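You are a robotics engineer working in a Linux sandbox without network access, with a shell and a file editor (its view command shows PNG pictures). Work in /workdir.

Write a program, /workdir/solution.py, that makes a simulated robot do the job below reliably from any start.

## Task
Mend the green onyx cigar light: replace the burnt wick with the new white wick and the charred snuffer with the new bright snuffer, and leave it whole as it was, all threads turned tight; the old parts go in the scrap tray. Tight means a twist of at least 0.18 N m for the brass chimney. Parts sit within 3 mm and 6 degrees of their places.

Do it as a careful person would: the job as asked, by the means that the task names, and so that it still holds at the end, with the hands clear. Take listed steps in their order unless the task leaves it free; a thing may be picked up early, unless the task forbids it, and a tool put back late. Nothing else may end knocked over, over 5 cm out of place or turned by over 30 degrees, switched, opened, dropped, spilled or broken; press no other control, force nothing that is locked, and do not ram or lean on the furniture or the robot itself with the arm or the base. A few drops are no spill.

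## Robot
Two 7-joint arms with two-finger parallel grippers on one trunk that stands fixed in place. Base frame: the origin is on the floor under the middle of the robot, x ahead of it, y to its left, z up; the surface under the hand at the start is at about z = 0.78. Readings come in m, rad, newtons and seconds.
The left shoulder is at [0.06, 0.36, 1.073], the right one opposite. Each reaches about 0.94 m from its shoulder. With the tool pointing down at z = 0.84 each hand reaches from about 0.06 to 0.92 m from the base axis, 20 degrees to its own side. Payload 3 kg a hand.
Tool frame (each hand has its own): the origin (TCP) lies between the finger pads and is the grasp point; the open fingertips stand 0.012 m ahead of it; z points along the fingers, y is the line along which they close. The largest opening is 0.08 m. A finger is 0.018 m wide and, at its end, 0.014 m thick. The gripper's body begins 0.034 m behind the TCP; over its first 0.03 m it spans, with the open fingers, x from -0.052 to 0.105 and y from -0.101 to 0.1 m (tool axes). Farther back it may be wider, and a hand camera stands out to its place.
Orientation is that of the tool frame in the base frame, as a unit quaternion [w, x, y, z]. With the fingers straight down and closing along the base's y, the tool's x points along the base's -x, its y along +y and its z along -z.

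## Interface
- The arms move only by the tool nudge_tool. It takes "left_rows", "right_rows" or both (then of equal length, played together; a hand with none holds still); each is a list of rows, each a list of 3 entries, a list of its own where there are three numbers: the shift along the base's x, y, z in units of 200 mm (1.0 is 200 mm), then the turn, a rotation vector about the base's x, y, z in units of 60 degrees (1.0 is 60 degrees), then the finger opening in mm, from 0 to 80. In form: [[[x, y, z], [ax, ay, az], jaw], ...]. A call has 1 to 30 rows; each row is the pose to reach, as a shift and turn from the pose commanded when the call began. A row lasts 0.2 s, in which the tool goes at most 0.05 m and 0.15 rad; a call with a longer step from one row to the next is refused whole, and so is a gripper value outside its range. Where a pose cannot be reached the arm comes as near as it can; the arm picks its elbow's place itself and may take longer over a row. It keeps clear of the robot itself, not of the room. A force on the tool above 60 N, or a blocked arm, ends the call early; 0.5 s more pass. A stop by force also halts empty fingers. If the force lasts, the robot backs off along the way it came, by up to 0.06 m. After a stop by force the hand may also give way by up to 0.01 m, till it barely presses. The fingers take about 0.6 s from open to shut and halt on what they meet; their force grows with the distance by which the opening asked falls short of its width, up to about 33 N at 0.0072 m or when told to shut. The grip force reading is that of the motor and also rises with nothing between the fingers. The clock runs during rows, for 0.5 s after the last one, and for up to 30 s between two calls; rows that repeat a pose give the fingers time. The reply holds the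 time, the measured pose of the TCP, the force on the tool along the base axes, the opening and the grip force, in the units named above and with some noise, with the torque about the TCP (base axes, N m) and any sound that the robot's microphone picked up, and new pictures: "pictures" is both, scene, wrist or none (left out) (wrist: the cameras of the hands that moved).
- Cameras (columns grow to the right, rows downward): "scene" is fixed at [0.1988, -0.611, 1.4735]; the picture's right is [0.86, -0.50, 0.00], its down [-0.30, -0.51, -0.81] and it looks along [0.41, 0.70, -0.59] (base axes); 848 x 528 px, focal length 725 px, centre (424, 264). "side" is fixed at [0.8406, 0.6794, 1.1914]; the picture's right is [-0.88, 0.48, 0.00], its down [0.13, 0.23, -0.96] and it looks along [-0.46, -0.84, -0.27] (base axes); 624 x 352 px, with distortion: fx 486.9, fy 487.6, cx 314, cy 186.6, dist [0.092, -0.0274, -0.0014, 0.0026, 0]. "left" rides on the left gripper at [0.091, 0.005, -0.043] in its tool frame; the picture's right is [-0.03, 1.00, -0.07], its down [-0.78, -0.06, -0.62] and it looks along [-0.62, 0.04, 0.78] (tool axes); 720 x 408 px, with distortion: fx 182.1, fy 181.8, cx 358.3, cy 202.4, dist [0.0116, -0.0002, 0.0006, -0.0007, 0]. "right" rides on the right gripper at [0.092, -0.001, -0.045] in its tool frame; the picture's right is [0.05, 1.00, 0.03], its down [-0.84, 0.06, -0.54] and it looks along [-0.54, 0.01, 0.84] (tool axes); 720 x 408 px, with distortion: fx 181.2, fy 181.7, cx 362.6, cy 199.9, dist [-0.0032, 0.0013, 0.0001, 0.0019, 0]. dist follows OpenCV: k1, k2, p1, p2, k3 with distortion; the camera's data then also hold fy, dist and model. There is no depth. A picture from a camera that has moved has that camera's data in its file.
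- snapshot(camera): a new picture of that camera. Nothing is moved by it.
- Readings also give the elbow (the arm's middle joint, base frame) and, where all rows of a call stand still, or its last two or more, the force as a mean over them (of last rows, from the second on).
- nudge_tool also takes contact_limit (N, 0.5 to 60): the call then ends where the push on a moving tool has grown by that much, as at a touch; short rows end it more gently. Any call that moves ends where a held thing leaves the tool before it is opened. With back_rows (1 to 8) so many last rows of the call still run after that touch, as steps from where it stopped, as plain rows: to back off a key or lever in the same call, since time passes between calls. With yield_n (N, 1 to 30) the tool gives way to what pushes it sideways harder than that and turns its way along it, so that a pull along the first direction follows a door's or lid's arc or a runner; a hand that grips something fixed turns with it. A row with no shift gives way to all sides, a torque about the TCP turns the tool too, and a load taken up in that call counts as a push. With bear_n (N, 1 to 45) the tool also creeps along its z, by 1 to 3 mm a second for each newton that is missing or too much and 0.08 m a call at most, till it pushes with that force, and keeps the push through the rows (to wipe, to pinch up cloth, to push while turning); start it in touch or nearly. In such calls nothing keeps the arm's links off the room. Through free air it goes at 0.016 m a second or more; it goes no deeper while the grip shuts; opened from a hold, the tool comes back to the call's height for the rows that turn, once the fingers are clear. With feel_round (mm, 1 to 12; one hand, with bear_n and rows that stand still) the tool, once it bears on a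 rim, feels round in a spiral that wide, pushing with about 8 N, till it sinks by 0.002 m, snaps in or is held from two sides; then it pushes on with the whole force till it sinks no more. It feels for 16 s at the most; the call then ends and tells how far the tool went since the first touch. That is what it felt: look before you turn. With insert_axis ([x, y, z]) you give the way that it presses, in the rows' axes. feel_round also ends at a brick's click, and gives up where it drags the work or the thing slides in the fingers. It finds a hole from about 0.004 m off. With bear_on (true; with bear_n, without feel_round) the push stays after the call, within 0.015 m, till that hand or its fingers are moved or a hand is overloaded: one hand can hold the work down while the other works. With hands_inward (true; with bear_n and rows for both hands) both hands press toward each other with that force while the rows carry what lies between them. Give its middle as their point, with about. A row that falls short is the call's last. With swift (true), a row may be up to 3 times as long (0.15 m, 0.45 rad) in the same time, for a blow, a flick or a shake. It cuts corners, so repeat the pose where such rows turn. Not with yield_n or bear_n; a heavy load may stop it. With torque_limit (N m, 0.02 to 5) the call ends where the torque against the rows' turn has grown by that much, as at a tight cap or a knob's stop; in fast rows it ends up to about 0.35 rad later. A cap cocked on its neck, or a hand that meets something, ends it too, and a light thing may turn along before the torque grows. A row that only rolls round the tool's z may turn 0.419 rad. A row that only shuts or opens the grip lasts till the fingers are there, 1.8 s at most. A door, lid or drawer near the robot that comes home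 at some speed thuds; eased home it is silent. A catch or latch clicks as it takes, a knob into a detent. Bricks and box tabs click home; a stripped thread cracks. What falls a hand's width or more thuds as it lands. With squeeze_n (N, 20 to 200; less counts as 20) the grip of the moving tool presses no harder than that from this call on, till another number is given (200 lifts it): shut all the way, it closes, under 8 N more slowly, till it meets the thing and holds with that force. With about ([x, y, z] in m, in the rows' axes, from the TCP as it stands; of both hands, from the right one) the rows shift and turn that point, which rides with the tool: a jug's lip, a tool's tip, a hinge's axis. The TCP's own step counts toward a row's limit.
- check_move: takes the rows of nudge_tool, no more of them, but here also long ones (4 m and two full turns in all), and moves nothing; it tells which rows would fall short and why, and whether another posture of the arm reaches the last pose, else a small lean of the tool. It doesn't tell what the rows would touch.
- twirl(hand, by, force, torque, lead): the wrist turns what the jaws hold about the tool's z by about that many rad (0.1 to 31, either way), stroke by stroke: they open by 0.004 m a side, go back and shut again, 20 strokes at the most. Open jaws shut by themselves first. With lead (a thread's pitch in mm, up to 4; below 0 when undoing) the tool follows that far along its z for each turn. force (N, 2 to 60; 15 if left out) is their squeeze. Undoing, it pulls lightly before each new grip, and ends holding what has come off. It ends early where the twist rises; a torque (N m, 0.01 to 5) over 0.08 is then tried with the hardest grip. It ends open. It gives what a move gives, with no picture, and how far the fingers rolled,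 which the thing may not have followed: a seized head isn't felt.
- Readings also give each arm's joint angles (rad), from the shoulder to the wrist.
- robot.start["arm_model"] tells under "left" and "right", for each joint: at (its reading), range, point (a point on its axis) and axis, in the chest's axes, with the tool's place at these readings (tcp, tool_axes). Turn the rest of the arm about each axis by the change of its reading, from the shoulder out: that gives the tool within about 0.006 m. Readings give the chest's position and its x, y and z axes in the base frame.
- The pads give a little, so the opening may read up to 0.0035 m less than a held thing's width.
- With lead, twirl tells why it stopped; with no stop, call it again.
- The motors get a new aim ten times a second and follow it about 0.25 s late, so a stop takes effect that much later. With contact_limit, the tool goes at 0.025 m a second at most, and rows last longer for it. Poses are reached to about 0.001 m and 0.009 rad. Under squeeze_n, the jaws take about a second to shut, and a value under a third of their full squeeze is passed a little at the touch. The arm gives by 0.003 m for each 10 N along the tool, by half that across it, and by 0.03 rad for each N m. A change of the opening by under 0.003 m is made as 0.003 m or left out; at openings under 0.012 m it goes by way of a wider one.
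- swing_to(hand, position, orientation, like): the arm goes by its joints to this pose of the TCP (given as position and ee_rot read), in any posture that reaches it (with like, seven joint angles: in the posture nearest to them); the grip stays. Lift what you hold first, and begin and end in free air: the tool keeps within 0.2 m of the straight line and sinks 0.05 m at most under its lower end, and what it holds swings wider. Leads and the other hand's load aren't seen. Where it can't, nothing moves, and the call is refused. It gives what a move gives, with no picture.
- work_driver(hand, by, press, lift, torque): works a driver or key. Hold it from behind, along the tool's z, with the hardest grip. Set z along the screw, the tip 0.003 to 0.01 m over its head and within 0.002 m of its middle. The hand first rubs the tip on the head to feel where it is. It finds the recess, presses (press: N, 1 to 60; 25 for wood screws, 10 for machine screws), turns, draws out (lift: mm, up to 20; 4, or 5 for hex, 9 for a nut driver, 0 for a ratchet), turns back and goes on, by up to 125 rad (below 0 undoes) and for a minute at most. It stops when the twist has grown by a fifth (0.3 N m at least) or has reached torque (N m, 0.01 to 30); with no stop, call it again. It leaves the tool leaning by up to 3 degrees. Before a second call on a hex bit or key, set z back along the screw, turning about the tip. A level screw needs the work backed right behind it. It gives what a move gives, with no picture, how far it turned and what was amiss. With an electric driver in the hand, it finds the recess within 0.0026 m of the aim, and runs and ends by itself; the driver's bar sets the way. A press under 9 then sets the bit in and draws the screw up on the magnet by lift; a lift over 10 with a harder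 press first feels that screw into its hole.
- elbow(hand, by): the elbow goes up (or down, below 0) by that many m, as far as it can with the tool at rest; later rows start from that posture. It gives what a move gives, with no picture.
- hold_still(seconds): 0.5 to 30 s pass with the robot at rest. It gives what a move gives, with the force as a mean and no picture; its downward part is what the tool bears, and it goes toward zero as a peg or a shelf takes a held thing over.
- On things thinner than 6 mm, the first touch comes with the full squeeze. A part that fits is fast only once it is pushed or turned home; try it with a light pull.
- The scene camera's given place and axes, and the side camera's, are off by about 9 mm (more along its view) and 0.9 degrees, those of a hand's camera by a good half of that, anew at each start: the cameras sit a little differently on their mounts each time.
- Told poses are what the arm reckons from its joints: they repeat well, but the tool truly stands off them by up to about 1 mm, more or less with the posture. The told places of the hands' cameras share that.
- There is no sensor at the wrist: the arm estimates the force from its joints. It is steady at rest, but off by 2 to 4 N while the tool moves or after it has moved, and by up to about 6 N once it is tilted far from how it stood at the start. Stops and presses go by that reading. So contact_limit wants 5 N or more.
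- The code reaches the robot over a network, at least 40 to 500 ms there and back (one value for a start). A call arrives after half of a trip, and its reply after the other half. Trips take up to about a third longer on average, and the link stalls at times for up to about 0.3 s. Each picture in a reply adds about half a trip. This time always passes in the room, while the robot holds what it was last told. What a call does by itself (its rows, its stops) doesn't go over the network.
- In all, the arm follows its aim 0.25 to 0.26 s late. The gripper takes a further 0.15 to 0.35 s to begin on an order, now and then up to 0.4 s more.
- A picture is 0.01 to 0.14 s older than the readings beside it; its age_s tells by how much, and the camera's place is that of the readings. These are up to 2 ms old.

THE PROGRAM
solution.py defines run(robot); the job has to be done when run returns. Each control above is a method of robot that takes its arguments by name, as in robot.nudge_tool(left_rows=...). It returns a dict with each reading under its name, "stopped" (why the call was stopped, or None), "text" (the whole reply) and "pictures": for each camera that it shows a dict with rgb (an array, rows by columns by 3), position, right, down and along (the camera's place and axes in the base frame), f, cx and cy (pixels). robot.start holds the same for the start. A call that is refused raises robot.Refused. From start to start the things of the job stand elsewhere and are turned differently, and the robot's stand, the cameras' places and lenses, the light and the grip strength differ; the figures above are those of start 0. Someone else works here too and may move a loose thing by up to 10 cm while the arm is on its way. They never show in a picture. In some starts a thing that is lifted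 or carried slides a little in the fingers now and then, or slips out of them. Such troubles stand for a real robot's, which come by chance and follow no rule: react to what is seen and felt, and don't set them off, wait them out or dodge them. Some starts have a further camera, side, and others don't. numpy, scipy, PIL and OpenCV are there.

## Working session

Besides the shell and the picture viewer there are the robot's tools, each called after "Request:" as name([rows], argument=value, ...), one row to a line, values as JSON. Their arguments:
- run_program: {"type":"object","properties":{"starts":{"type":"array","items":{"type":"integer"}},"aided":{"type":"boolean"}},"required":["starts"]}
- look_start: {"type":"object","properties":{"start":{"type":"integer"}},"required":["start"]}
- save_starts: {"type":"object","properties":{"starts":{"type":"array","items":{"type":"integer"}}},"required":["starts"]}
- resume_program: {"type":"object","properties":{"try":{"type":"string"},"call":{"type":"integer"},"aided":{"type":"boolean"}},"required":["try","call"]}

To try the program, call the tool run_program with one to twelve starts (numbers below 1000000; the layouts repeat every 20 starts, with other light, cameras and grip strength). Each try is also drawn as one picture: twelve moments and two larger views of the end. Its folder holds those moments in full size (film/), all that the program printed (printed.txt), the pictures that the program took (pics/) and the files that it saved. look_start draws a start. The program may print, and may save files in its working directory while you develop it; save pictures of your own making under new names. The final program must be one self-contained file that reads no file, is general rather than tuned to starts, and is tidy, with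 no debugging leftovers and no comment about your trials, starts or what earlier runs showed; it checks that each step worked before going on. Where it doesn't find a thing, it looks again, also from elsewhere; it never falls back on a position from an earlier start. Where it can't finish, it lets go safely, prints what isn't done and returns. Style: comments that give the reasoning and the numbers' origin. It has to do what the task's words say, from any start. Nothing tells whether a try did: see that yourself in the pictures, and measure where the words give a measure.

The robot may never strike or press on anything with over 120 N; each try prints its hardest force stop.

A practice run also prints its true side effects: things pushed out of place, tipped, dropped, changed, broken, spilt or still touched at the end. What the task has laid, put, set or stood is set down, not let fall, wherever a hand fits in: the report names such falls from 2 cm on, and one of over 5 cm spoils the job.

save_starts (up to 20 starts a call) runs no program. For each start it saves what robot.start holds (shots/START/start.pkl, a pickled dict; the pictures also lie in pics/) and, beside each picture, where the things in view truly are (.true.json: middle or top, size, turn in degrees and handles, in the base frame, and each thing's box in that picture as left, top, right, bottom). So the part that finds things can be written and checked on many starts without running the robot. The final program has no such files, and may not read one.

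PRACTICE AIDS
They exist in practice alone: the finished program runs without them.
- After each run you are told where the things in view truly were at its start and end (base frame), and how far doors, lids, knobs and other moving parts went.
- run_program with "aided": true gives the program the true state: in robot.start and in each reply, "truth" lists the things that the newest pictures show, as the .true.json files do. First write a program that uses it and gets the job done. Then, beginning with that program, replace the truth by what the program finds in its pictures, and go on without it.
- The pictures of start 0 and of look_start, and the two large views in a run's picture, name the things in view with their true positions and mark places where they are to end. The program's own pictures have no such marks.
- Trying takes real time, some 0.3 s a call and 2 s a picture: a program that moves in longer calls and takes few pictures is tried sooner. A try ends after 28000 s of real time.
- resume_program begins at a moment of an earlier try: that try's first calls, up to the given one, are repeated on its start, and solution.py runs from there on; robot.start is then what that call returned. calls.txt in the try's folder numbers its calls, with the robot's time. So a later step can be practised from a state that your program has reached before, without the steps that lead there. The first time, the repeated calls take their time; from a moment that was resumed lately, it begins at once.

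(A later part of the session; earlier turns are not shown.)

Request:
run_program(starts=[78,507,518,520,528,532,504,553,531,537,527,541], aided=true)

```text
start 78: the program ran to its end; ended at 572 s after 268 calls; force stops 0; side effects: none; picture: runs/050_start78/film.png
truly, at the start (base frame, m): white wick middle [0.361, -0.171, 0.749], turned 126.0 degrees; brass chimney middle [0.518, -0.077, 0.802], turned -97.0 degrees; bright snuffer middle [0.534, -0.2, 0.737], turned -20.0 degrees; charred snuffer middle [0.518, -0.077, 0.833], turned -97.0 degrees; scrap top [0.493, 0.081, 0.724], turned 81.0 degrees; cotton swab middle [0.603, -0.384, 0.784], turned 108.0 degrees; cotton swab middle [0.579, -0.408, 0.784], turned 108.0 degrees; cotton swab middle [0.636, -0.389, 0.784], turned 108.0 degrees; small screwdriver middle [0.662, -0.372, 0.77], turned -52.0 degrees; wooden tool block middle [0.619, -0.386, 0.727], turned -72.0 degrees; scrap tray middle [0.493, 0.081, 0.729], turned 81.0 degrees; toothbrush middle [0.691, -0.291, 0.715], turned -51.0 degrees; glass spirit pot middle [0.788, -0.388, 0.721], turned -87.0 degrees; onyx cigar light body middle [0.518, -0.077, 0.762], turned -97.0 degrees; yellow polishing cloth middle [0.698, 0.019, 0.709], its own corners [[0.613, 0.117, 0.709], [0.6, -0.06, 0.709], [0.778, -0.074, 0.709], [0.791, 0.103, 0.709]], 100% lying open; sooty swab middle [0.822, -0.429, 0.71], turned -100.0 degrees
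truly, at the end (base frame, m): white wick middle [0.517, -0.077, 0.785], turned -137.0 degrees; brass chimney middle [0.518, -0.077, 0.802], turned 52.0 degrees; bright snuffer middle [0.518, -0.077, 0.833], turned -13.0 degrees; burnt wick middle [0.468, 0.091, 0.731], turned 31.0 degrees; charred snuffer middle [0.517, 0.079, 0.741], turned -99.0 degrees; scrap top [0.493, 0.082, 0.724], turned 81.0 degrees; cotton swab middle [0.579, -0.408, 0.784], turned 108.0 degrees; cotton swab middle [0.603, -0.384, 0.784], turned 108.0 degrees; cotton swab middle [0.636, -0.389, 0.784], turned 108.0 degrees
truly, parts that move: swab tin lid turns from 0 (shut) to 102 (open) degrees: -0 at the start, -0 to -0 on the way, -0 at the end

start 507: the program ran to its end; ended at 519 s after 279 calls; force stops 0; side effects: none; picture: runs/050_start507/film.png
truly, at the start (base frame, m): white wick middle [0.567, -0.102, 0.719], turned -72.0 degrees; brass chimney middle [0.5, -0.056, 0.775], turned -88.0 degrees; bright snuffer middle [0.544, -0.222, 0.718], turned -119.0 degrees; charred snuffer middle [0.5, -0.056, 0.802], turned -88.0 degrees; scrap top [0.474, 0.062, 0.707], turned 79.0 degrees; cotton swab middle [0.616, -0.359, 0.767], turned 129.0 degrees; cotton swab middle [0.602, -0.389, 0.767], turned 129.0 degrees; cotton swab middle [0.648, -0.352, 0.767], turned 129.0 degrees; small screwdriver middle [0.667, -0.328, 0.754], turned -31.0 degrees; wooden tool block middle [0.632, -0.355, 0.712], turned -51.0 degrees; yellow polishing cloth middle [0.678, 0.063, 0.694], its own corners [[0.587, 0.149, 0.694], [0.591, -0.024, 0.694], [0.764, -0.02, 0.694], [0.76, 0.152, 0.694]], 100% lying open; toothbrush middle [0.681, -0.219, 0.701],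 turned 5.0 degrees; scrap tray middle [0.474, 0.062, 0.711], turned 79.0 degrees; onyx cigar light body middle [0.5, -0.056, 0.74], turned -88.0 degrees; swab tin lid middle [0.871, 0.069, 0.713], turned to -0.0 degrees (shut 0.0, open 102.0); glass spirit pot middle [0.765, -0.312, 0.708], turned -131.0 degrees
truly, at the end (base frame, m): white wick middle [0.5, -0.057, 0.76], turned 19.0 degrees; brass chimney middle [0.5, -0.056, 0.775], turned 59.0 degrees; bright snuffer middle [0.5, -0.056, 0.802], turned -42.0 degrees; burnt wick middle [0.455, 0.069, 0.713], turned -173.0 degrees; charred snuffer middle [0.495, 0.057, 0.722], turned -86.0 degrees; scrap top [0.474, 0.062, 0.707], turned 79.0 degrees; cotton swab middle [0.602, -0.389, 0.767], turned 129.0 degrees; cotton swab middle [0.616, -0.359, 0.767], turned 129.0 degrees
truly, parts that move: swab tin lid turns from 0 (shut) to 102 (open) degrees: -0 at the start, -0 to -0 on the way, -0 at the end

start 518: the program ran to its end; ended at 545 s after 271 calls; force stops 0; side effects: none; picture: runs/050_start518/film.png
truly, at the start (base frame, m): white wick middle [0.361, -0.171, 0.749], turned 126.0 degrees; brass chimney middle [0.518, -0.077, 0.802], turned -97.0 degrees; bright snuffer middle [0.534, -0.2, 0.737], turned -20.0 degrees; charred snuffer middle [0.518, -0.077, 0.833], turned -97.0 degrees; scrap top [0.493, 0.081, 0.724], turned 81.0 degrees; cotton swab middle [0.603, -0.384, 0.784], turned 108.0 degrees; cotton swab middle [0.579, -0.408, 0.784], turned 108.0 degrees; cotton swab middle [0.636, -0.389, 0.784], turned 108.0 degrees; small screwdriver middle [0.662, -0.372, 0.77], turned -52.0 degrees; onyx cigar light body middle [0.518, -0.077, 0.762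], turned -97.0 degrees; scrap tray middle [0.493, 0.081, 0.729], turned 81.0 degrees; green job board middle [0.469, -0.071, 0.732], turned -97.0 degrees; wooden tool block middle [0.619, -0.386, 0.727], turned -72.0 degrees; toothbrush middle [0.691, -0.291, 0.715], turned -51.0 degrees; yellow polishing cloth middle [0.698, 0.019, 0.709], its own corners [[0.613, 0.117, 0.709], [0.6, -0.06, 0.709], [0.778, -0.074, 0.709], [0.791, 0.103, 0.709]], 100% lying open; felt polishing block middle [0.737, -0.129, 0.72], turned -53.0 degrees
truly, at the end (base frame, m): white wick middle [0.518, -0.077, 0.785], turned 103.0 degrees; brass chimney middle [0.518, -0.077, 0.802], turned 95.0 degrees; bright snuffer middle [0.518, -0.077, 0.833], turned -12.0 degrees; burnt wick middle [0.469, 0.086, 0.731], turned 33.0 degrees; charred snuffer middle [0.517, 0.075, 0.741], turned -99.0 degrees; scrap top [0.493, 0.081, 0.724], turned 81.0 degrees; cotton swab middle [0.579, -0.408, 0.784], turned 108.0 degrees; cotton swab middle [0.603, -0.384, 0.784], turned 108.0 degrees; cotton swab middle [0.636, -0.389, 0.784], turned 108.0 degrees
truly, parts that move: swab tin lid turns from 0 (shut) to 102 (open) degrees: -0 at the start, -0 to -0 on the way, -0 at the end

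start 520: the program ran to its end; ended at 611 s after 303 calls; force stops 0; side effects: none; picture: runs/050_start520/film.png
truly, at the start (base frame, m): white wick middle [0.594, -0.194, 0.8], turned 13.0 degrees; brass chimney middle [0.549, -0.019, 0.876], turned -91.0 degrees; bright snuffer middle [0.598, -0.135, 0.809], turned -81.0 degrees; charred snuffer middle [0.549, -0.019, 0.907], turned -91.0 degrees; scrap top [0.427, -0.009, 0.796], turned -168.0 degrees; cotton swab middle [0.663, -0.404, 0.867], turned 131.0 degrees; cotton swab middle [0.678, -0.368, 0.867], turned 131.0 degrees; cotton swab middle [0.716, -0.358, 0.867], turned 131.0 degrees; small screwdriver middle [0.736, -0.329, 0.851], turned -29.0 degrees; onyx cigar light body middle [0.549, -0.019, 0.835], turned -91.0 degrees; yellow polishing cloth middle [0.75, 0.075, 0.781], its own corners [[0.657, 0.181, 0.781], [0.643, -0.013, 0.781], [0.837, -0.028, 0.781], [0.851, 0.166, 0.781]], 100% lying open; wooden tool block middle [0.697, -0.363, 0.802], turned -49.0 degrees; green job board middle [0.498, -0.018, 0.804], turned -91.0 degrees; scrap tray middle [0.427, -0.009, 0.801], turned -168.0 degrees; toothbrush middle [0.728, -0.251, 0.789], turned -26.0 degrees; swab tin lid middle [0.919, 0.064, 0.803], turned to -0.0 degrees (shut 0.0, open 102.0)
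truly, at the end (base frame, m): white wick middle [0.547, -0.021, 0.858], turned -143.0 degrees; brass chimney middle [0.547, -0.021, 0.876], turned -9.0 degrees; bright snuffer middle [0.547, -0.021, 0.907], turned -90.0 degrees; burnt wick middle [0.425, 0.014, 0.803], turned 18.0 degrees; charred snuffer middle [0.431, -0.034, 0.813], turned -168.0 degrees; scrap top [0.426, -0.009, 0.796], turned -168.0 degrees; cotton swab middle [0.663, -0.404, 0.867], turned 131.0 degrees; cotton swab middle [0.678, -0.368, 0.867], turned 131.0 degrees; cotton swab middle [0.716, -0.358, 0.867], turned 131.0 degrees
truly, parts that move: swab tin lid turns from 0 (shut) to 102 (open) degrees: -0 at the start, -0 to -0 on the way, -0 at the end

start 528: the program ran to its end; ended at 619 s after 250 calls; force stops 0; side effects: brush was pushed out of place; picture: runs/050_start528/film.png
truly, at the start (base frame, m): white wick middle [0.501, -0.083, 0.716], turned -11.0 degrees; brass chimney middle [0.634, 0.039, 0.785], turned -89.0 degrees; bright snuffer middle [0.707, 0.059, 0.714], turned -169.0 degrees; charred snuffer middle [0.634, 0.039, 0.814], turned -89.0 degrees; scrap top [0.626, 0.159, 0.713], turned 10.0 degrees; cotton swab middle [0.724, -0.244, 0.774], turned 83.0 degrees; cotton swab middle [0.756, -0.233, 0.774], turned 83.0 degrees; cotton swab middle [0.784, -0.252, 0.774], turned 83.0 degrees; onyx cigar light body middle [0.634, 0.039, 0.749], turned -89.0 degrees; green job board middle [0.589, 0.038, 0.72], turned -89.0 degrees; small screwdriver middle [0.815, -0.249, 0.76], turned -77.0 degrees; wooden tool block middle [0.77, -0.243, 0.717], turned -97.0 degrees; scrap tray middle [0.626, 0.159, 0.717], turned 10.0 degrees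; toothbrush middle [0.832, -0.139, 0.706], turned -42.0 degrees
truly, at the end (base frame, m): white wick middle [0.634, 0.04, 0.769], turned 35.0 degrees; steel wick collar middle [0.529, -0.081, 0.715], turned -25.0 degrees; brass chimney middle [0.539, 0.095, 0.727], turned 72.0 degrees; bright snuffer middle [0.707, 0.059, 0.714], turned -169.0 degrees; burnt wick middle [0.632, 0.137, 0.719], turned 105.0 degrees; charred snuffer middle [0.622, 0.18, 0.729], turned -95.0 degrees; scrap top [0.626, 0.16, 0.713], turned 10.0 degrees
truly, parts that move: swab tin lid turns from 0 (shut) to 102 (open) degrees: -0 at the start, -0 to -0 on the way, -0 at the end
Trouble with the collar: the fingers met something on the way to the collar.
Trouble with the collar: the fingers met something on the way to the collar.
Trouble with the collar: the fingers did not close on the collar.
Trouble with the collar: the fingers met something on the way to the collar.
Trouble with the collar: the fingers did not close on the collar.
Trouble with the collar: the part left the fingers.
Trouble with the collar: the right hand cannot put the collar there.
Stopped, as the right hand cannot put the collar there. Not done: mount the collar, mount the chimney, mount the bright snuffer, review the charred snuffer, review the burnt wick

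start 532: the program ran to its end; ended at 614 s after 285 calls; force stops 0; side effects: none; picture: runs/050_start532/film.png
truly, at the start (base frame, m): white wick middle [0.517, -0.222, 0.81], turned -162.0 degrees; brass chimney middle [0.664, -0.053, 0.886], turned -97.0 degrees; bright snuffer middle [0.558, -0.298, 0.802], turned 109.0 degrees; charred snuffer middle [0.664, -0.053, 0.917], turned -97.0 degrees; scrap top [0.657, 0.066, 0.806], turned 104.0 degrees; cotton swab middle [0.69, -0.44, 0.869], turned 88.0 degrees; cotton swab middle [0.722, -0.426, 0.869], turned 88.0 degrees; cotton swab middle [0.753, -0.443, 0.869], turned 88.0 degrees; onyx cigar light body middle [0.664, -0.053, 0.846], turned -97.0 degrees; green job board middle [0.614, -0.047, 0.814], turned -97.0 degrees; scrap tray middle [0.657, 0.066, 0.811], turned 104.0 degrees; small screwdriver middle [0.785, -0.436, 0.855], turned -72.0 degrees; wooden tool block middle [0.737, -0.434, 0.81], turned -92.0 degrees; toothbrush middle [0.798, -0.337, 0.798], turned -5.0 degrees
truly, at the end (base frame, m): white wick middle [0.663, -0.053, 0.868], turned 35.0 degrees; brass chimney middle [0.663, -0.053, 0.886], turned 57.0 degrees; bright snuffer middle [0.663, -0.053, 0.917], turned -44.0 degrees; burnt wick middle [0.678, 0.068, 0.813], turned -126.0 degrees; charred snuffer middle [0.632, 0.06, 0.824], turned -151.0 degrees; scrap top [0.656, 0.066, 0.806], turned 104.0 degrees; cotton swab middle [0.69, -0.44, 0.869], turned 88.0 degrees
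truly, parts that move: swab tin lid turns from 0 (shut) to 102 (open) degrees: -0 at the start, -0 to -0 on the way, -0 at the end

start 504: the program ran to its end; ended at 628 s after 297 calls; force stops 0; side effects: none; picture: runs/050_start504/film.png
truly, at the start (base frame, m): white wick middle [0.571, -0.129, 0.805], turned 105.0 degrees; brass chimney middle [0.666, 0.049, 0.882], turned -80.0 degrees; bright snuffer middle [0.735, 0.077, 0.804], turned -174.0 degrees; charred snuffer middle [0.666, 0.049, 0.914], turned -80.0 degrees; scrap top [0.628, 0.184, 0.801], turned 93.0 degrees; scrap tray middle [0.628, 0.184, 0.806], turned 93.0 degrees; onyx cigar light body middle [0.666, 0.049, 0.841], turned -80.0 degrees; cotton swab middle [0.831, -0.31, 0.863], turned 147.0 degrees; green job board middle [0.615, 0.04, 0.809], turned -80.0 degrees; cotton swab middle [0.828, -0.345, 0.863], turned 147.0 degrees; cotton swab middle [0.861, -0.293, 0.863], turned 147.0 degrees; small screwdriver middle [0.871, -0.262, 0.848], turned -12.0 degrees; toothbrush middle [0.847, -0.112, 0.794], turned -41.0 degrees
truly, at the end (base frame, m): white wick middle [0.667, 0.05, 0.864], turned 178.0 degrees; brass chimney middle [0.666, 0.049, 0.882], turned 151.0 degrees; bright snuffer middle [0.666, 0.049, 0.914], turned -44.0 degrees; burnt wick middle [0.65, 0.186, 0.808], turned -91.0 degrees; charred snuffer middle [0.603, 0.181, 0.819], turned -71.0 degrees; scrap top [0.628, 0.184, 0.801], turned 93.0 degrees
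truly, parts that move: swab tin lid turns from 0 (shut) to 102 (open) degrees: -0 at the start, -0 to -0 on the way, -0 at the end

start 553: the program ran to its end; ended at 620 s after 303 calls; force stops 0; side effects: none; picture: runs/050_start553/film.png
truly, at the start (base frame, m): white wick middle [0.477, -0.248, 0.72], turned -91.0 degrees; brass chimney middle [0.604, -0.189, 0.786], turned -93.0 degrees; bright snuffer middle [0.521, -0.228, 0.729], turned -17.0 degrees; charred snuffer middle [0.604, -0.189, 0.814], turned -93.0 degrees; scrap top [0.596, -0.087, 0.717], turned 77.0 degrees; scrap tray middle [0.596, -0.087, 0.721], turned 77.0 degrees; cotton swab middle [0.668, -0.499, 0.78], turned 126.0 degrees; cotton swab middle [0.653, -0.529, 0.78], turned 126.0 degrees; cotton swab middle [0.702, -0.493, 0.78], turned 126.0 degrees; onyx cigar light body middle [0.604, -0.189, 0.751], turned -93.0 degrees; green job board middle [0.561, -0.187, 0.724], turned -93.0 degrees; small screwdriver middle [0.722, -0.469, 0.765], turned -34.0 degrees; wooden tool block middle [0.685, -0.496, 0.722], turned -54.0 degrees; yellow polishing cloth middle [0.781, -0.092, 0.704], its own corners [[0.702, 0.005, 0.704], [0.683, -0.166, 0.704], [0.855, -0.186, 0.704], [0.874, -0.015, 0.704]], 100% lying open; toothbrush middle [0.737, -0.402, 0.71], turned 15.0 degrees
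truly, at the end (base frame, m): white wick middle [0.603, -0.189, 0.771], turned 53.0 degrees; brass chimney middle [0.603, -0.189, 0.786], turned 49.0 degrees; bright snuffer middle [0.603, -0.189, 0.814], turned 25.0 degrees; burnt wick middle [0.614, -0.096, 0.723], turned -46.0 degrees; charred snuffer middle [0.574, -0.083, 0.732], turned -73.0 degrees; scrap top [0.596, -0.086, 0.717], turned 77.0 degrees
truly, parts that move: swab tin lid turns from 0 (shut) to 102 (open) degrees: -0 at the start, -0 to -0 on the way, -0 at the end
Trouble with the bright snuffer: the bright snuffer did not go in.

start 531: the program ran to its end; ended at 605 s after 267 calls; force stops 0; side effects: none; picture: runs/050_start531/film.png
truly, at the start (base frame, m): white wick middle [0.624, -0.22, 0.831], turned 123.0 degrees; brass chimney middle [0.531, -0.028, 0.899], turned -86.0 degrees; bright snuffer middle [0.586, -0.168, 0.83], turned -20.0 degrees; charred snuffer middle [0.531, -0.028, 0.932], turned -86.0 degrees; scrap top [0.482, 0.095, 0.816], turned 105.0 degrees; cotton swab middle [0.611, -0.401, 0.88], turned 102.0 degrees; cotton swab middle [0.639, -0.379, 0.88], turned 102.0 degrees; cotton swab middle [0.673, -0.388, 0.88], turned 102.0 degrees; scrap tray middle [0.482, 0.095, 0.822], turned 105.0 degrees; small screwdriver middle [0.703, -0.373, 0.865], turned -58.0 degrees; onyx cigar light body middle [0.531, -0.028, 0.857], turned -86.0 degrees; wooden tool block middle [0.656, -0.383, 0.82], turned -78.0 degrees; green job board middle [0.479, -0.032, 0.825], turned -86.0 degrees; yellow polishing cloth middle [0.718, 0.087, 0.801], its own corners [[0.609, 0.182, 0.801], [0.622, -0.015, 0.801], [0.82, -0.004, 0.801], [0.808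, 0.193, 0.801]], 100% lying open; toothbrush middle [0.725, -0.257, 0.809], turned 10.0 degrees
truly, at the end (base frame, m): white wick middle [0.529, -0.028, 0.881], turned 111.0 degrees; brass chimney middle [0.53, -0.028, 0.899], turned -29.0 degrees; bright snuffer middle [0.53, -0.028, 0.931], turned 17.0 degrees; burnt wick middle [0.506, 0.097, 0.824], turned -127.0 degrees; charred snuffer middle [0.456, 0.089, 0.834], turned -106.0 degrees; scrap top [0.482, 0.095, 0.816], turned 105.0 degrees; cotton swab middle [0.611, -0.401, 0.88], turned 102.0 degrees; cotton swab middle [0.639, -0.379, 0.88], turned 102.0 degrees; cotton swab middle [0.673, -0.388, 0.88], turned 102.0 degrees; small screwdriver middle [0.703, -0.373, 0.865], turned -58.0 degrees; wooden tool block middle [0.656, -0.383, 0.82], turned -78.0 degrees
truly, parts that move: swab tin lid turns from 0 (shut) to 102 (open) degrees: -0 at the start, -0 to -0 on the way, -0 at the end

start 537: the program ran to its end; ended at 729 s after 312 calls; force stops 0; side effects: none; picture: runs/050_start537/film.png
truly, at the start (base frame, m): white wick middle [0.405, -0.17, 0.745], turned -10.0 degrees; brass chimney middle [0.528, -0.102, 0.813], turned -95.0 degrees; bright snuffer middle [0.615, -0.049, 0.743], turned 70.0 degrees; charred snuffer middle [0.528, -0.102, 0.841], turned -95.0 degrees; scrap top [0.523, 0.025, 0.742], turned -7.0 degrees; cotton swab middle [0.592, -0.43, 0.807], turned 119.0 degrees; cotton swab middle [0.612, -0.4, 0.807], turned 119.0 degrees; cotton swab middle [0.647, -0.399, 0.807], turned 119.0 degrees; small screwdriver middle [0.671, -0.376, 0.793], turned -41.0 degrees; scrap tray middle [0.523, 0.025, 0.746], turned -7.0 degrees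; wooden tool block middle [0.63, -0.4, 0.747], turned -61.0 degrees; yellow polishing cloth middle [0.719, 0.008, 0.728], its own corners [[0.626, 0.101, 0.729], [0.625, -0.08, 0.728], [0.806, -0.082, 0.729], [0.808, 0.099, 0.728]], 100% lying open; onyx cigar light body middle [0.528, -0.102, 0.777], turned -95.0 degrees; toothbrush middle [0.713, -0.297, 0.736], turned 10.0 degrees; green job board middle [0.483, -0.098, 0.749], turned -95.0 degrees; swab tin lid middle [0.897, 0.009, 0.748], turned to -0.0 degrees (shut 0.0, open 102.0)
truly, at the end (base frame, m): white wick middle [0.527, -0.102, 0.797], turned 1.0 degrees; brass chimney middle [0.527, -0.102, 0.813], turned -104.0 degrees; bright snuffer middle [0.527, -0.102, 0.841], turned 65.0 degrees; burnt wick middle [0.523, -0.001, 0.748], turned 43.0 degrees; charred snuffer middle [0.526, 0.044, 0.757], turned -98.0 degrees; scrap top [0.523, 0.025, 0.742], turned -7.0 degrees; cotton swab middle [0.592, -0.43, 0.807], turned 119.0 degrees; cotton swab middle [0.612, -0.4, 0.807], turned 119.0 degrees; cotton swab middle [0.647, -0.399, 0.807], turned 119.0 degrees
truly, parts that move: swab tin lid turns from 0 (shut) to 102 (open) degrees: -0 at the start, -0 to -0 on the way, -0 at the end
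Trouble with the white wick: swing_to was refused: it found no way there; nothing moved.
Trouble with the white wick: swing_to was refused: it found no way there; nothing moved.
Trouble with the white wick: swing_to was refused: it found no way there; nothing moved.
Trouble with the white wick: swing_to was refused: it found no way there; nothing moved.

start 527: the program ran to its end; ended at 724 s after 324 calls; force stops 0; side effects: none; picture: runs/050_start527/film.png
truly, at the start (base frame, m): white wick middle [0.567, -0.102, 0.719], turned -72.0 degrees; brass chimney middle [0.5, -0.056, 0.775], turned -88.0 degrees; bright snuffer middle [0.544, -0.222, 0.718], turned -119.0 degrees; charred snuffer middle [0.5, -0.056, 0.802], turned -88.0 degrees; scrap top [0.474, 0.062, 0.707], turned 79.0 degrees; cotton swab middle [0.616, -0.359, 0.767], turned 129.0 degrees; cotton swab middle [0.648, -0.352, 0.767], turned 129.0 degrees; cotton swab middle [0.602, -0.389, 0.767], turned 129.0 degrees; small screwdriver middle [0.667, -0.328, 0.754], turned -31.0 degrees; scrap tray middle [0.474, 0.062, 0.711], turned 79.0 degrees; yellow polishing cloth middle [0.678, 0.063, 0.694], its own corners [[0.587, 0.149, 0.694], [0.591, -0.024, 0.694], [0.764, -0.02, 0.694], [0.76, 0.152, 0.694]], 100% lying open; onyx cigar light body middle [0.5, -0.056, 0.74], turned -88.0 degrees; wooden tool block middle [0.632, -0.355, 0.712], turned -51.0 degrees; toothbrush middle [0.681, -0.219, 0.701], turned 5.0 degrees; green job board middle [0.458, -0.058, 0.714], turned -88.0 degrees; glass spirit pot middle [0.765, -0.312, 0.708], turned -131.0 degrees
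truly, at the end (base frame, m): white wick middle [0.5, -0.056, 0.76], turned 18.0 degrees; brass chimney middle [0.5, -0.056, 0.775], turned 13.0 degrees; bright snuffer middle [0.5, -0.056, 0.802], turned -87.0 degrees; burnt wick middle [0.453, 0.067, 0.713], turned -175.0 degrees; charred snuffer middle [0.495, 0.056, 0.722], turned -86.0 degrees; scrap top [0.474, 0.063, 0.707], turned 79.0 degrees; cotton swab middle [0.602, -0.389, 0.767], turned 129.0 degrees; cotton swab middle [0.616, -0.359, 0.767], turned 129.0 degrees
truly, parts that move: swab tin lid turns from 0 (shut) to 102 (open) degrees: -0 at the start, -0 to -0 on the way, -0 at the end
Trouble with the burnt wick: the fingers did not close on the burnt wick.
Trouble with the chimney: the chimney did not go in.

start 541: the program ran to its end; ended at 634 s after 329 calls; force stops 0; side effects: none; picture: runs/050_start541/film.png
truly, at the start (base frame, m): white wick middle [0.503, -0.042, 0.717], turned -135.0 degrees; brass chimney middle [0.626, 0.079, 0.785], turned -93.0 degrees; bright snuffer middle [0.523, -0.005, 0.725], turned 129.0 degrees; charred snuffer middle [0.626, 0.079, 0.813], turned -93.0 degrees; scrap top [0.614, 0.209, 0.713], turned 179.0 degrees; cotton swab middle [0.742, -0.203, 0.774], turned 122.0 degrees; cotton swab middle [0.725, -0.232, 0.774], turned 122.0 degrees; cotton swab middle [0.775, -0.2, 0.774], turned 122.0 degrees; small screwdriver middle [0.796, -0.178, 0.76], turned -38.0 degrees; wooden tool block middle [0.759, -0.202, 0.718], turned -58.0 degrees; toothbrush middle [0.81, -0.058, 0.707], turned -29.0 degrees; scrap tray middle [0.614, 0.209, 0.718], turned 179.0 degrees; onyx cigar light body middle [0.626, 0.079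, 0.748], turned -93.0 degrees; green job board middle [0.581, 0.081, 0.72], turned -93.0 degrees; yellow polishing cloth middle [0.787, 0.207, 0.7], its own corners [[0.691, 0.29, 0.7], [0.703, 0.116, 0.7], [0.878, 0.127, 0.7], [0.866, 0.301, 0.7]], 100% lying open; glass soaking dish middle [0.963, -0.096, 0.718], turned -86.0 degrees
truly, at the end (base frame, m): white wick middle [0.625, 0.078, 0.769], turned -171.0 degrees; brass chimney middle [0.625, 0.078, 0.784], turned -91.0 degrees; bright snuffer middle [0.625, 0.078, 0.813], turned 177.0 degrees; burnt wick middle [0.616, 0.235, 0.72], turned 120.0 degrees; charred snuffer middle [0.613, 0.186, 0.729], turned -76.0 degrees; scrap top [0.614, 0.209, 0.713], turned 179.0 degrees
truly, parts that move: swab tin lid turns from 0 (shut) to 102 (open) degrees: -0 at the start, -0 to -0 on the way, -0 at the end
Trouble with the bright snuffer: the bright snuffer did not go in.
```

```bash
cd /workdir && cat dev/lg; grep -n "collar\|Trouble" runs/050_start528/log.txt | cut -c1-220 | head -70
```

```text
#!/bin/bash
# lg RUN [from-call] : compact log
awk -v f=${2:-0} '{c=substr($1,2)+0} c<f{next} /force on the tool changed/{next} / push /{n++; if(n%5) next} {print}' /workdir/runs/$1/log.txt | sed -e 's/  */ /g; s/\[ /[/g; s/ age0//; s/np.float64//g' | cut -c1-${3:-190}
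28:[85] plan collar right 2.39
30:[89] grip collar right pitch 0.00 off [-0.01 -0.08 -0.87] gap -0.92 [ 1.4  0.7 -0.1] G 62.4
31:[92] held collar E[-0.59  0.22 -0.02] tilt 0/0 age0
35:[97] confirm collar 0.42 [0.4  0.03 0.  ] E[-0.29 -0.55  0.59] tilt 0/0 age0
55:[135] absent collar [-0.01, 0.01, -0.13]
56:[139] locate collar [-0.    0.02] 0.02 0.01 E[ 8.56 82.79  2.96] tilt 89/0 age0
58:[143] locate collar [0.43 0.48] 0.48 0.07 E[1.4  1.36 2.01] tilt 80/0 age0
60:[147] locate collar [0.53 0.76] 0.76 1.01 E[247.05  -8.74  -8.23] tilt 94/0 age2
61:[147] plan collar right 20.57
62:[147] plan collar left inf
63:[147] plan collar right 19.98
64:[147] plan collar left inf
65:[147] plan collar right 6.55
66:[149] confirm collar 0.37 [ 0.2  -0.34 -0.45] E[247.25  -9.08  -8.68] tilt 95/0 age4
69:[151] TROUBLE the fingers met something on the way to the collar
70:[157] locate collar [0.49 0.57] 0.84 0.78 E[247.77 -10.54  -8.83] tilt 110/0 age0
71:[157] absent collar [-0.01, 0.01, -0.13]
72:[161] locate collar [0.39 0.62] 0.79 0.70 E[247.57 -10.24  -7.98] tilt 112/0 age0
73:[161] plan collar right inf
74:[161] plan collar left inf
75:[161] plan collar right inf
76:[161] plan collar left inf
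77:[161] plan collar right 8.88
78:[163] confirm collar 0.41 [-0.27 -0.11  0.22] E[247.31 -10.35  -7.76] tilt 115/0 age2
81:[165] TROUBLE the fingers met something on the way to the collar
82:[171] locate collar [0.4  0.62] 0.78 0.69 E[247.99 -10.36  -7.54] tilt 113/0 age0
83:[171] absent collar [-0.01, 0.01, -0.13]
84:[175] locate collar [0.38 0.62] 0.75 0.68 E[247.76 -10.2   -7.17] tilt 112/0 age2
85:[175] plan collar right inf
86:[175] plan collar left inf
87:[175] plan collar right inf
88:[175] plan collar left inf
89:[175] plan collar right 9.70
90:[175] plan collar left 8.69
92:[180] confirm collar 0.43 [ 0.44 -0.14  0.22] E[248.2  -10.34  -6.95] tilt 110/0 age7
93:[182] grip collar right pitch 88.16 off [0.21 0.05 0.86] gap -20.59 [0.7 1.  2.7] G 47.2
94:[182] TROUBLE the fingers did not close on the collar
95:[188] locate collar [0.55 0.77] 0.78 1.00 E[259.43  -9.59  -8.31] tilt 92/0 age2
96:[188] absent collar [-0.01, 0.01, -0.13]
97:[192] locate collar [0.5  0.53] 0.67 0.95 E[261.38 -10.3   -8.83] tilt 93/0 age0
98:[192] plan collar right 31.55
99:[192] plan collar left inf
100:[192] plan collar right 30.87
101:[192] plan collar left inf
102:[192] plan collar right 12.21
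103:[192] plan collar left inf
104:[194] confirm collar 0.34 [-0.05 -0.04 -1.06] E[261.33 -10.34  -9.88] tilt 94/0 age2
107:[196] TROUBLE the fingers met something on the way to the collar
108:[202] locate collar [0.52 0.52] 0.69 0.96 E[261.74 -10.03 -10.16] tilt 93/0 age0
109:[202] absent collar [-0.01, 0.01, -0.13]
110:[206] locate collar [0.5  0.57] 0.71 0.96 E[262.05 -10.11 -10.44] tilt 93/0 age0
111:[206] plan collar right inf
112:[206] plan collar left inf
113:[206] plan collar right inf
114:[206] plan collar left inf
115:[206] plan collar right 14.24
116:[206] plan collar left inf
117:[208] confirm collar 0.26 [-0.01  0.1   0.31] E[262.04 -10.02 -10.13] tilt 93/0 age2
119:[211] grip collar right pitch 80.36 off [0.32 0.01 0.58] gap -20.84 [ 0.8 -0.6  6.3] G 42.9
120:[211] TROUBLE the fingers did not close on the collar
121:[217] locate collar [0.52 0.63] 0.63 0.92 E[265.4   -7.31  -7.43] tilt 92/0 age0
122:[217] absent collar [-0.01, 0.01, -0.13]
123:[221] locate collar [0.49 0.68] 0.70 0.90 E[265.35  -7.13  -6.89] tilt 95/0 age2
124:[221] plan collar right inf
125:[221] plan collar left inf
126:[221] plan collar right inf
127:[221] plan collar left inf
128:[221] plan collar right 15.01
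129:[221] plan collar left inf
130:[223] confirm collar 0.62 [-3.34  1.29 -0.54] E[262.01  -5.84  -7.42] tilt 95/0 age4
```

```bash
cd /workdir && cat src/70_job.py | grep -v "# DEV"
```

```text
# ----------------------------------------------------------------- the job

class Job:
    HOVER = 0.03        # m between the TCP and a part for the last look
    STROKE = 4.4        # rad: the wrist's range, less 0.65 at either stop
    TWIST = 0.27        # N m: half as much again as is asked for, for the reading's error
    DETOUR = 7          # what a change of hands or a second grip is worth in the planner's costs
    TRIES = 7

    def __init__(self, robot):
        self.rig, self.bench = Rig(robot), Bench()
        self.eyes = Lookout(self.rig, self.bench)
        self.pulls = 0          # how often a snuffer has been pulled at
        self.tight = False      # whether the chimney has been left alone since it was tightened

    # --- taking

    def plan(self, part, planner):
        """The least cost that the planner finds, then that hand and its way (None: no way).

        The right hand does the work unless the left is much better placed.
        """
        best = np.inf, None
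        for hand, handicap in zip(self.rig.hands, (0, self.DETOUR)):
            if handicap + 2 < best[0]:
                cost, *way = planner(Space(self.bench, hand, part, others=[]))
                if cost + handicap < best[0]:
                    best = cost + handicap, (hand, *way)
        return best

    def plan_take(self, part, goals):
        """The cost, and the hand, tool pose and grip, of taking a part to one of the goals.

        For a snuffer that has to be pulled off, a pose for the other hand comes last.
        """
        fixed, places = part in self.bench.stack, goals(self.bench, part)

        def planner(space):
            put_cost = lru_cache(lambda grip: plan_put(space, grip, places)[0])
            if fixed and part.lathe is SNUFFER:
                grips = knob_grips(part, firm=self.pulls > 0)
                return plan_pull(self.bench, space.hand, part, grips, put_cost)
            pitches = (0,) if fixed and part.lathe is CHIMNEY else PITCHES
            return plan_pick(space, part, side_grips(part, pitches), put_cost)

        return self.plan(part, planner)

    def approach(self, part, grips):
        """Brings a hand over a part on the lighter; returns the hand, its pose there, the grip."""
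        _, choice = self.plan(part, lambda space: plan_pick(space, part, grips, lambda grip: 0))
        if not choice:
            raise Trouble(f"no hand can get at the {part.name}")
        hand, pose, grip = choice
        return hand, self.hover(hand, part, pose, grip.opening), grip

    def hover(self, hand, part, pose, opening, views=()):
        """Goes to just above a grip and looks again; returns the grip as it is then."""
        grip = part.pose.inverse() * pose
        if not hand.mount:
            self.eyes.survey(hand)
        hand.jaw = opening
        self.eyes.use(hand).travel(pose + (part.top + self.HOVER - pose.p[2]) * Z)
        if part in self.bench.stack:
            self.eyes.refit_lighter(self.eyes.lighter_views + [hand.look()])
            self.eyes.lighter_views = []
        else:
            self.eyes.confirm(part, [*views, hand.look()])
        return part.pose * grip

    def close_on(self, hand, part, pose, grip):
        if hand.feel(pose) > 0.002:
            raise Trouble(f"the fingers met something on the way to the {part.name}")
        hand.set_jaw(0)
        if not grip.least < hand.gap < grip.width + 0.002:
            raise Trouble(f"the fingers did not close on the {part.name}")

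    def pull_off(self, hand, hold):
        """Pulls the snuffer off while the other hand holds the chimney down.

        The snuffer's catch may be several times stronger than the lighter's weight.
        """
        other, chimney = hand.other, self.bench.chimney
        back, grip = hold + -0.06 * hold.axis, side_grips(chimney)[0]
        other.jaw = grip.opening
        self.pulls, self.tight = self.pulls + 1, False
        Space(self.bench, other).travel(back)
        try:
            self.close_on(other, chimney, hold, grip)
            self.rig.push({hand: Z, other: -Z}, "pop")
            if hand.feel(hand.pose + 0.012 * Z, 0) > 0.003 or hand.gap < 0.005:
                raise Trouble("the snuffer did not come off")
        finally:
            other.set_jaw(grip.opening)
            other.go(back)

    def stroke(self, hand, point, sense, squeeze):
        """Grips the chimney anew at point and turns it one stroke in (sense 1) or out (-1)."""
        hand.set_jaw(side_grips(self.bench.chimney)[0].opening)
        hand.roll(-sense * self.STROKE / 2 - hand.wrist)
        hand.go(Pose(point, tool_down(hand.pose.yaw)))
        hand.set_jaw(0, squeeze)
        hand.roll(sense * self.STROKE, -sense * self.lead(self.STROKE))

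    def lead(self, angle):
        """How far the chimney travels while it is turned by this angle."""
        return min(angle / (2 * np.pi), THREAD_TURNS) * THREAD_PITCH * self.bench.lighter.scale

    def unscrew(self, hand):
        """Turns the chimney till it can be lifted without the lighter, which weighs some 7 N."""
        start = hand.pose.p
        for turned in np.arange(12) * self.STROKE:
            self.stroke(hand, start + self.lead(turned) * Z, -1, 200)
            if turned + self.STROKE > 2 * np.pi * THREAD_TURNS:
                hand.go(hand.pose)
                down, force = hand.pose, hand.reading("contact_force")[2]
                hand.go(down + 0.004 * Z, MM)
                if hand.reading("contact_force")[2] > force - 2.5:
                    return
                hand.go(down, MM)
        raise Trouble("the chimney did not come off")

    def take(self, part, goals, detours=2):
        """Takes a part up with a hand that can bring it to one of the goals; returns the hand.

        A part that lies awkwardly is first moved to a free spot, and stood up if it can be.
        """
        if part in self.bench.stack:
            return self.lift(part, self.plan_take(part, goals)[1])
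        views, looker = self.eyes.locate(part)
        if part.pose.tilt > 150 * DEG:      # no hand can turn it right over: lay it down first
            part.pose, lying = part.end_for_end().pose, partial(parking_goals, tilts=(90, 60))
            hand = self.lift(part, self.plan_take(part, lying)[1], views, looker)
            self.set_down(hand, part, lying)
            views, looker = self.eyes.locate(part)
        cost, choice = self.plan_take(part, goals)
        if detours and cost > self.DETOUR + 2:
            first_cost, first = self.plan_take(part, parking_goals)
            pinch_cost, pinch = self.plan(part, lambda space: plan_pinch(space, part))
            if pinch_cost + self.DETOUR < first_cost:
                first_cost, first = pinch_cost, pinch
            if first_cost + self.DETOUR < cost:
                hand = self.lift(part, first, views, looker)
                self.set_down(hand, part, partial(staging_goals, hand=hand, goals=goals))
                return self.take(part, goals, detours - 1)
        return self.lift(part, choice, views, looker)

    def lift(self, part, choice, views=(), looker=None):
        """Grips a part as planned and raises it clear; returns the hand."""
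        if not choice:
            raise Trouble(f"no hand can get at the {part.name}")
        bench, fixed = self.bench, part in self.bench.stack
        hand, pose, grip, *holds = choice
        pose, *holds = (part.pose.inverse() * each for each in (pose, *holds))
        if looker is hand.other:        # the two arms' reckonings differ by a millimetre or two
            views, _ = self.eyes.locate(part, (hand, looker))
        pose = self.hover(hand, part, part.pose * pose, grip.opening, views)
        self.close_on(hand, part, pose, grip)
        load, gap = squeezed(part.at(hand.pose.inverse() * part.pose)), hand.gap
        if holds:
            self.pull_off(hand, part.pose * holds[0])
        elif fixed and part is bench.chimney:
            self.unscrew(hand)
        rise = 0.012 + (bench.summit(part) - load.at(hand.pose * load.pose).underside) * fixed
        if hand.feel(hand.pose + max(rise, 0.002) * Z, 0) > 0.003:
            raise Trouble(f"the {part.name} is stuck")
        hand.load, hand.load_gap, part.pose = load, gap, None
        if fixed:
            bench.stack.remove(part)
        return hand

    # --- putting

    def carry(self, hand, part, goals, over):
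        """Brings the held part to just above the best goal; returns the tool's pose there."""
        space, grip = self.eyes.use(hand), Grip(hand.load.pose.inverse(), hand.load_gap, 0)
        _, poses = plan_put(space, grip, goals(self.bench, part))
        if not poses:
            raise Trouble(f"the {hand.name} hand cannot put the {part.name} there")
        above = space.travel(*[pose + over * Z for pose in poses])
        if hand.gap < 0.0015:
            raise Dropped("the fingers have closed on nothing")
        return above + -over * Z

    def withdraw(self, hand, top):
        """Opens the fingers a little and raises them above the height top."""
        hand.load = None
        hand.set_jaw(max(hand.jaw, hand.gap + 0.01))
        hand.go(hand.pose + max(top + self.HOVER - hand.pose.p[2], 0) * Z, 0.01)

    def set_down(self, hand, part, goals):
        """Lowers the held part at one of the goals till it touches, and lets it go.

        An early touch means that something is in the way; if it comes just as
        early in the next place, the part has slid down in the fingers.
        """
        bench, before = self.bench, 0.0
        for _ in range(4):
            pose = self.carry(hand, part, goals, 0.035)
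            if goals is tray_goals and self.eyes.tray_has_moved(hand):
                pose = self.carry(hand, part, goals, 0.035)
            early = hand.feel(pose + -0.003 * Z, 0.012) - 0.003
            if early < 0.006:
                break
            if abs(early - before) < 0.003:
                bench.felt.pop()
                break
            bench.felt.append(hand.held().middle)
            before = early
            hand.go(pose + 0.04 * Z)
        else:
            raise Trouble(f"there is no free place for the {part.name}")
        held = hand.held()
        part.pose = held.released(bench.floor(held.middle)).pose
        self.withdraw(hand, held.top)
        self.eyes.confirm(part, [hand.look()])

    def shift(self, part, goals):
        self.set_down(self.take(part, goals), part, goals)

    def insert(self, hand, part):
        bench = self.bench
        depth = bench.summit() - bench.seated(part).underside
        pose = self.carry(hand, part, seat_goals, depth + Hand.SLIDE + 0.007)
        if abs(hand.gap - hand.load_gap) > 0.002:
            raise Trouble(f"the {part.name} has slid in the fingers")
        self.eyes.lighter_views = []
        hand.go(pose + (depth + 0.003) * Z)
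        if hand.feel(pose + -0.006 * Z, 0.022) < 0.0015:
            hand.feel(pose + (depth + 0.012) * Z, 0)
            raise Moved("nothing was felt where the seat should be")
        deep_enough = pose.p[2] + (part.proud + 2) * part.scale
        if hand.pose.p[2] > deep_enough:
            hand.move([hand.pose], bear_n=8, feel_round=4, insert_axis=[0, 0, -1])
        if hand.pose.p[2] > deep_enough:
            hand.feel(pose + (depth + 0.012) * Z, 0)
            raise Trouble(f"the {part.name} did not go in")
        bench.stack.append(part)
        part.pose = bench.seated(part).pose + part.proud * part.scale * Z
        self.withdraw(hand, part.top)

    def tighten(self):
        """Screws the chimney down with a light grip, then tries it with a firm one.

        Its knurl has flats, over which the pads lose and regain their hold, so
        the slow turn spans a whole flat (30 degrees). The torque has to rise
        three times running, as a single rise may be an error of the reading.
        """
        chimney = self.bench.chimney
        hand, start, grip = self.approach(chimney, side_grips(chimney, (0,)))
        self.close_on(hand, chimney, start, grip)
        whole = 2 * np.pi * THREAD_TURNS
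        end = start.p + (self.bench.seated(chimney).pose.p - chimney.pose.p) * Z
        for turned in np.arange(10) * self.STROKE:
            self.stroke(hand, np.maximum(start.p - self.lead(turned) * Z, end), 1, 20)
            if turned + self.STROKE > whole:
                hand.set_jaw(grip.opening)
                hand.roll(-hand.wrist)
                hand.go(Pose(end, tool_down(hand.pose.yaw)))
                hand.set_jaw(0, 40)
                if all(hand.roll(angle, step=0.015, torque_limit=self.TWIST)
                       for angle in (0.7, 0.2, 0.1)):
                    self.withdraw(hand, chimney.top)
                    self.tight = True
                    return
        raise Trouble("the chimney did not become tight")

    def press(self, snuffer):
        """Presses the snuffer home, with the fingertips on its dome to both sides of the knob."""
        hand, pose, grip = self.approach(snuffer, knob_grips(snuffer, firm=False))
        hand.feel(pose + 0.002 * Z)
        hand.set_jaw(grip.width + 0.002)
        hand.feel(pose + -0.007 * Z)
        self.rig.push({hand: -Z}, "snap")
        self.withdraw(hand, snuffer.top)

    # --- the steps; each does only what is still to be done

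    def scrap(self, part):
        if not self.bench.in_tray(part):
            self.shift(part, tray_goals)
        if not self.bench.in_tray(part):
            raise Trouble(f"the {part.name} did not stay in the tray")

    def park(self, part):
        if part in self.bench.stack:
            self.shift(part, parking_goals)

    def mount(self, part):
        bench = self.bench
        if not bench.sits(part, home=False):
            self.park(part)
            if bench.chimney in bench.stack and not self.tight:
                self.tighten()
            if not self.eyes.lighter_views:
                self.eyes.inspect(part)
            self.rig.sounds = ""
            self.insert(self.take(part, seat_goals), part)
        if part is bench.chimney:
            self.tighten()
        if part is bench.new_snuffer and "snap" not in self.rig.sounds:
            self.press(part)
        self.eyes.look_at_seat(part)
        if not bench.sits(part):
            raise Trouble(f"the {part.name} does not sit right")
        if part is bench.new_snuffer and "snap" not in self.rig.sounds:
            raise Trouble("the snuffer did not snap home")

    def review(self, part):
        """Looks at an old part once more: it or the tray may have been moved since."""
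        _, hand = self.eyes.locate(part)
        self.eyes.tray_has_moved(hand)
        self.scrap(part)

    # --- trying again

    def free_hands(self, part):
        """Sets down what is still held and raises the hands clear of the work."""
        for hand in self.rig.hands:
            if hand.load:
                self.set_down(hand, part, parking_goals)
            elif hand.aim is not hand.rest:
                self.withdraw(hand, self.bench.summit())

    def recover(self, part, trouble):
        """Frees the hands and finds out whether the part is on the lighter."""
        self.free_hands(part)
        if isinstance(trouble, Moved):
            self.eyes.find_things()
        if part.pose and np.linalg.norm(self.bench.lighter.inner(part.middle)[:2]) < ONYX_HALF / 2:
            self.eyes.look_at_seat(part)
        if part not in self.bench.stack:
            self.eyes.locate(part)

    def persist(self, step, part):
        trouble = None
        for _ in range(self.TRIES):
            try:
                if trouble:
                    self.recover(part, trouble)
                return step(part)
            except Trouble as new_trouble:
                trouble = new_trouble
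            print(f"Trouble with the {part.name}: {trouble}.")
            for hand in self.rig.hands:
                if not isinstance(trouble, (Dropped, Moved)):
                    hand.mishaps.append(hand.aim)
                elif hand.load and isinstance(trouble, Dropped):
                    part.pose, hand.load = hand.held().pose, None
        raise trouble

    def let_go(self, part):
        """Frees the hands; a part that cannot be brought to a free spot goes down where it is."""
        with contextlib.suppress(Trouble):
            self.free_hands(part)
        for hand in self.rig.hands:
            if hand.load:
                with contextlib.suppress(Trouble):
                    held = hand.held()
                    hand.feel(hand.pose + (self.bench.floor(held.middle) - held.underside) * Z)
                    self.withdraw(hand, self.bench.summit())

    def run(self):
        bench = self.bench
        steps = [(self.scrap, bench.old_snuffer), (self.park, bench.chimney),
                 (self.park, bench.collar), (self.scrap, bench.old_wick),
                 (self.mount, bench.new_wick), (self.mount, bench.collar),
                 (self.mount, bench.chimney), (self.mount, bench.new_snuffer),
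                 (self.review, bench.old_snuffer), (self.review, bench.old_wick)]
        try:
            self.eyes.find_board()
            self.eyes.find_things()
            while steps:
                self.persist(*steps[0])
                del steps[0]
        except Trouble as trouble:
            print(f"Stopped, as {trouble}. Not done:",
                  ", ".join(f"{step.__name__} the {part.name}" for step, part in steps))
            self.let_go(steps[0][1])
        for hand in sorted(self.rig.hands, key=lambda hand: -hand.pose.p[2]):
            if hand.aim is not hand.rest:
                with contextlib.suppress(Trouble):
                    Space(bench, hand).travel(hand.rest)


def run(robot):
    Job(robot).run()
```

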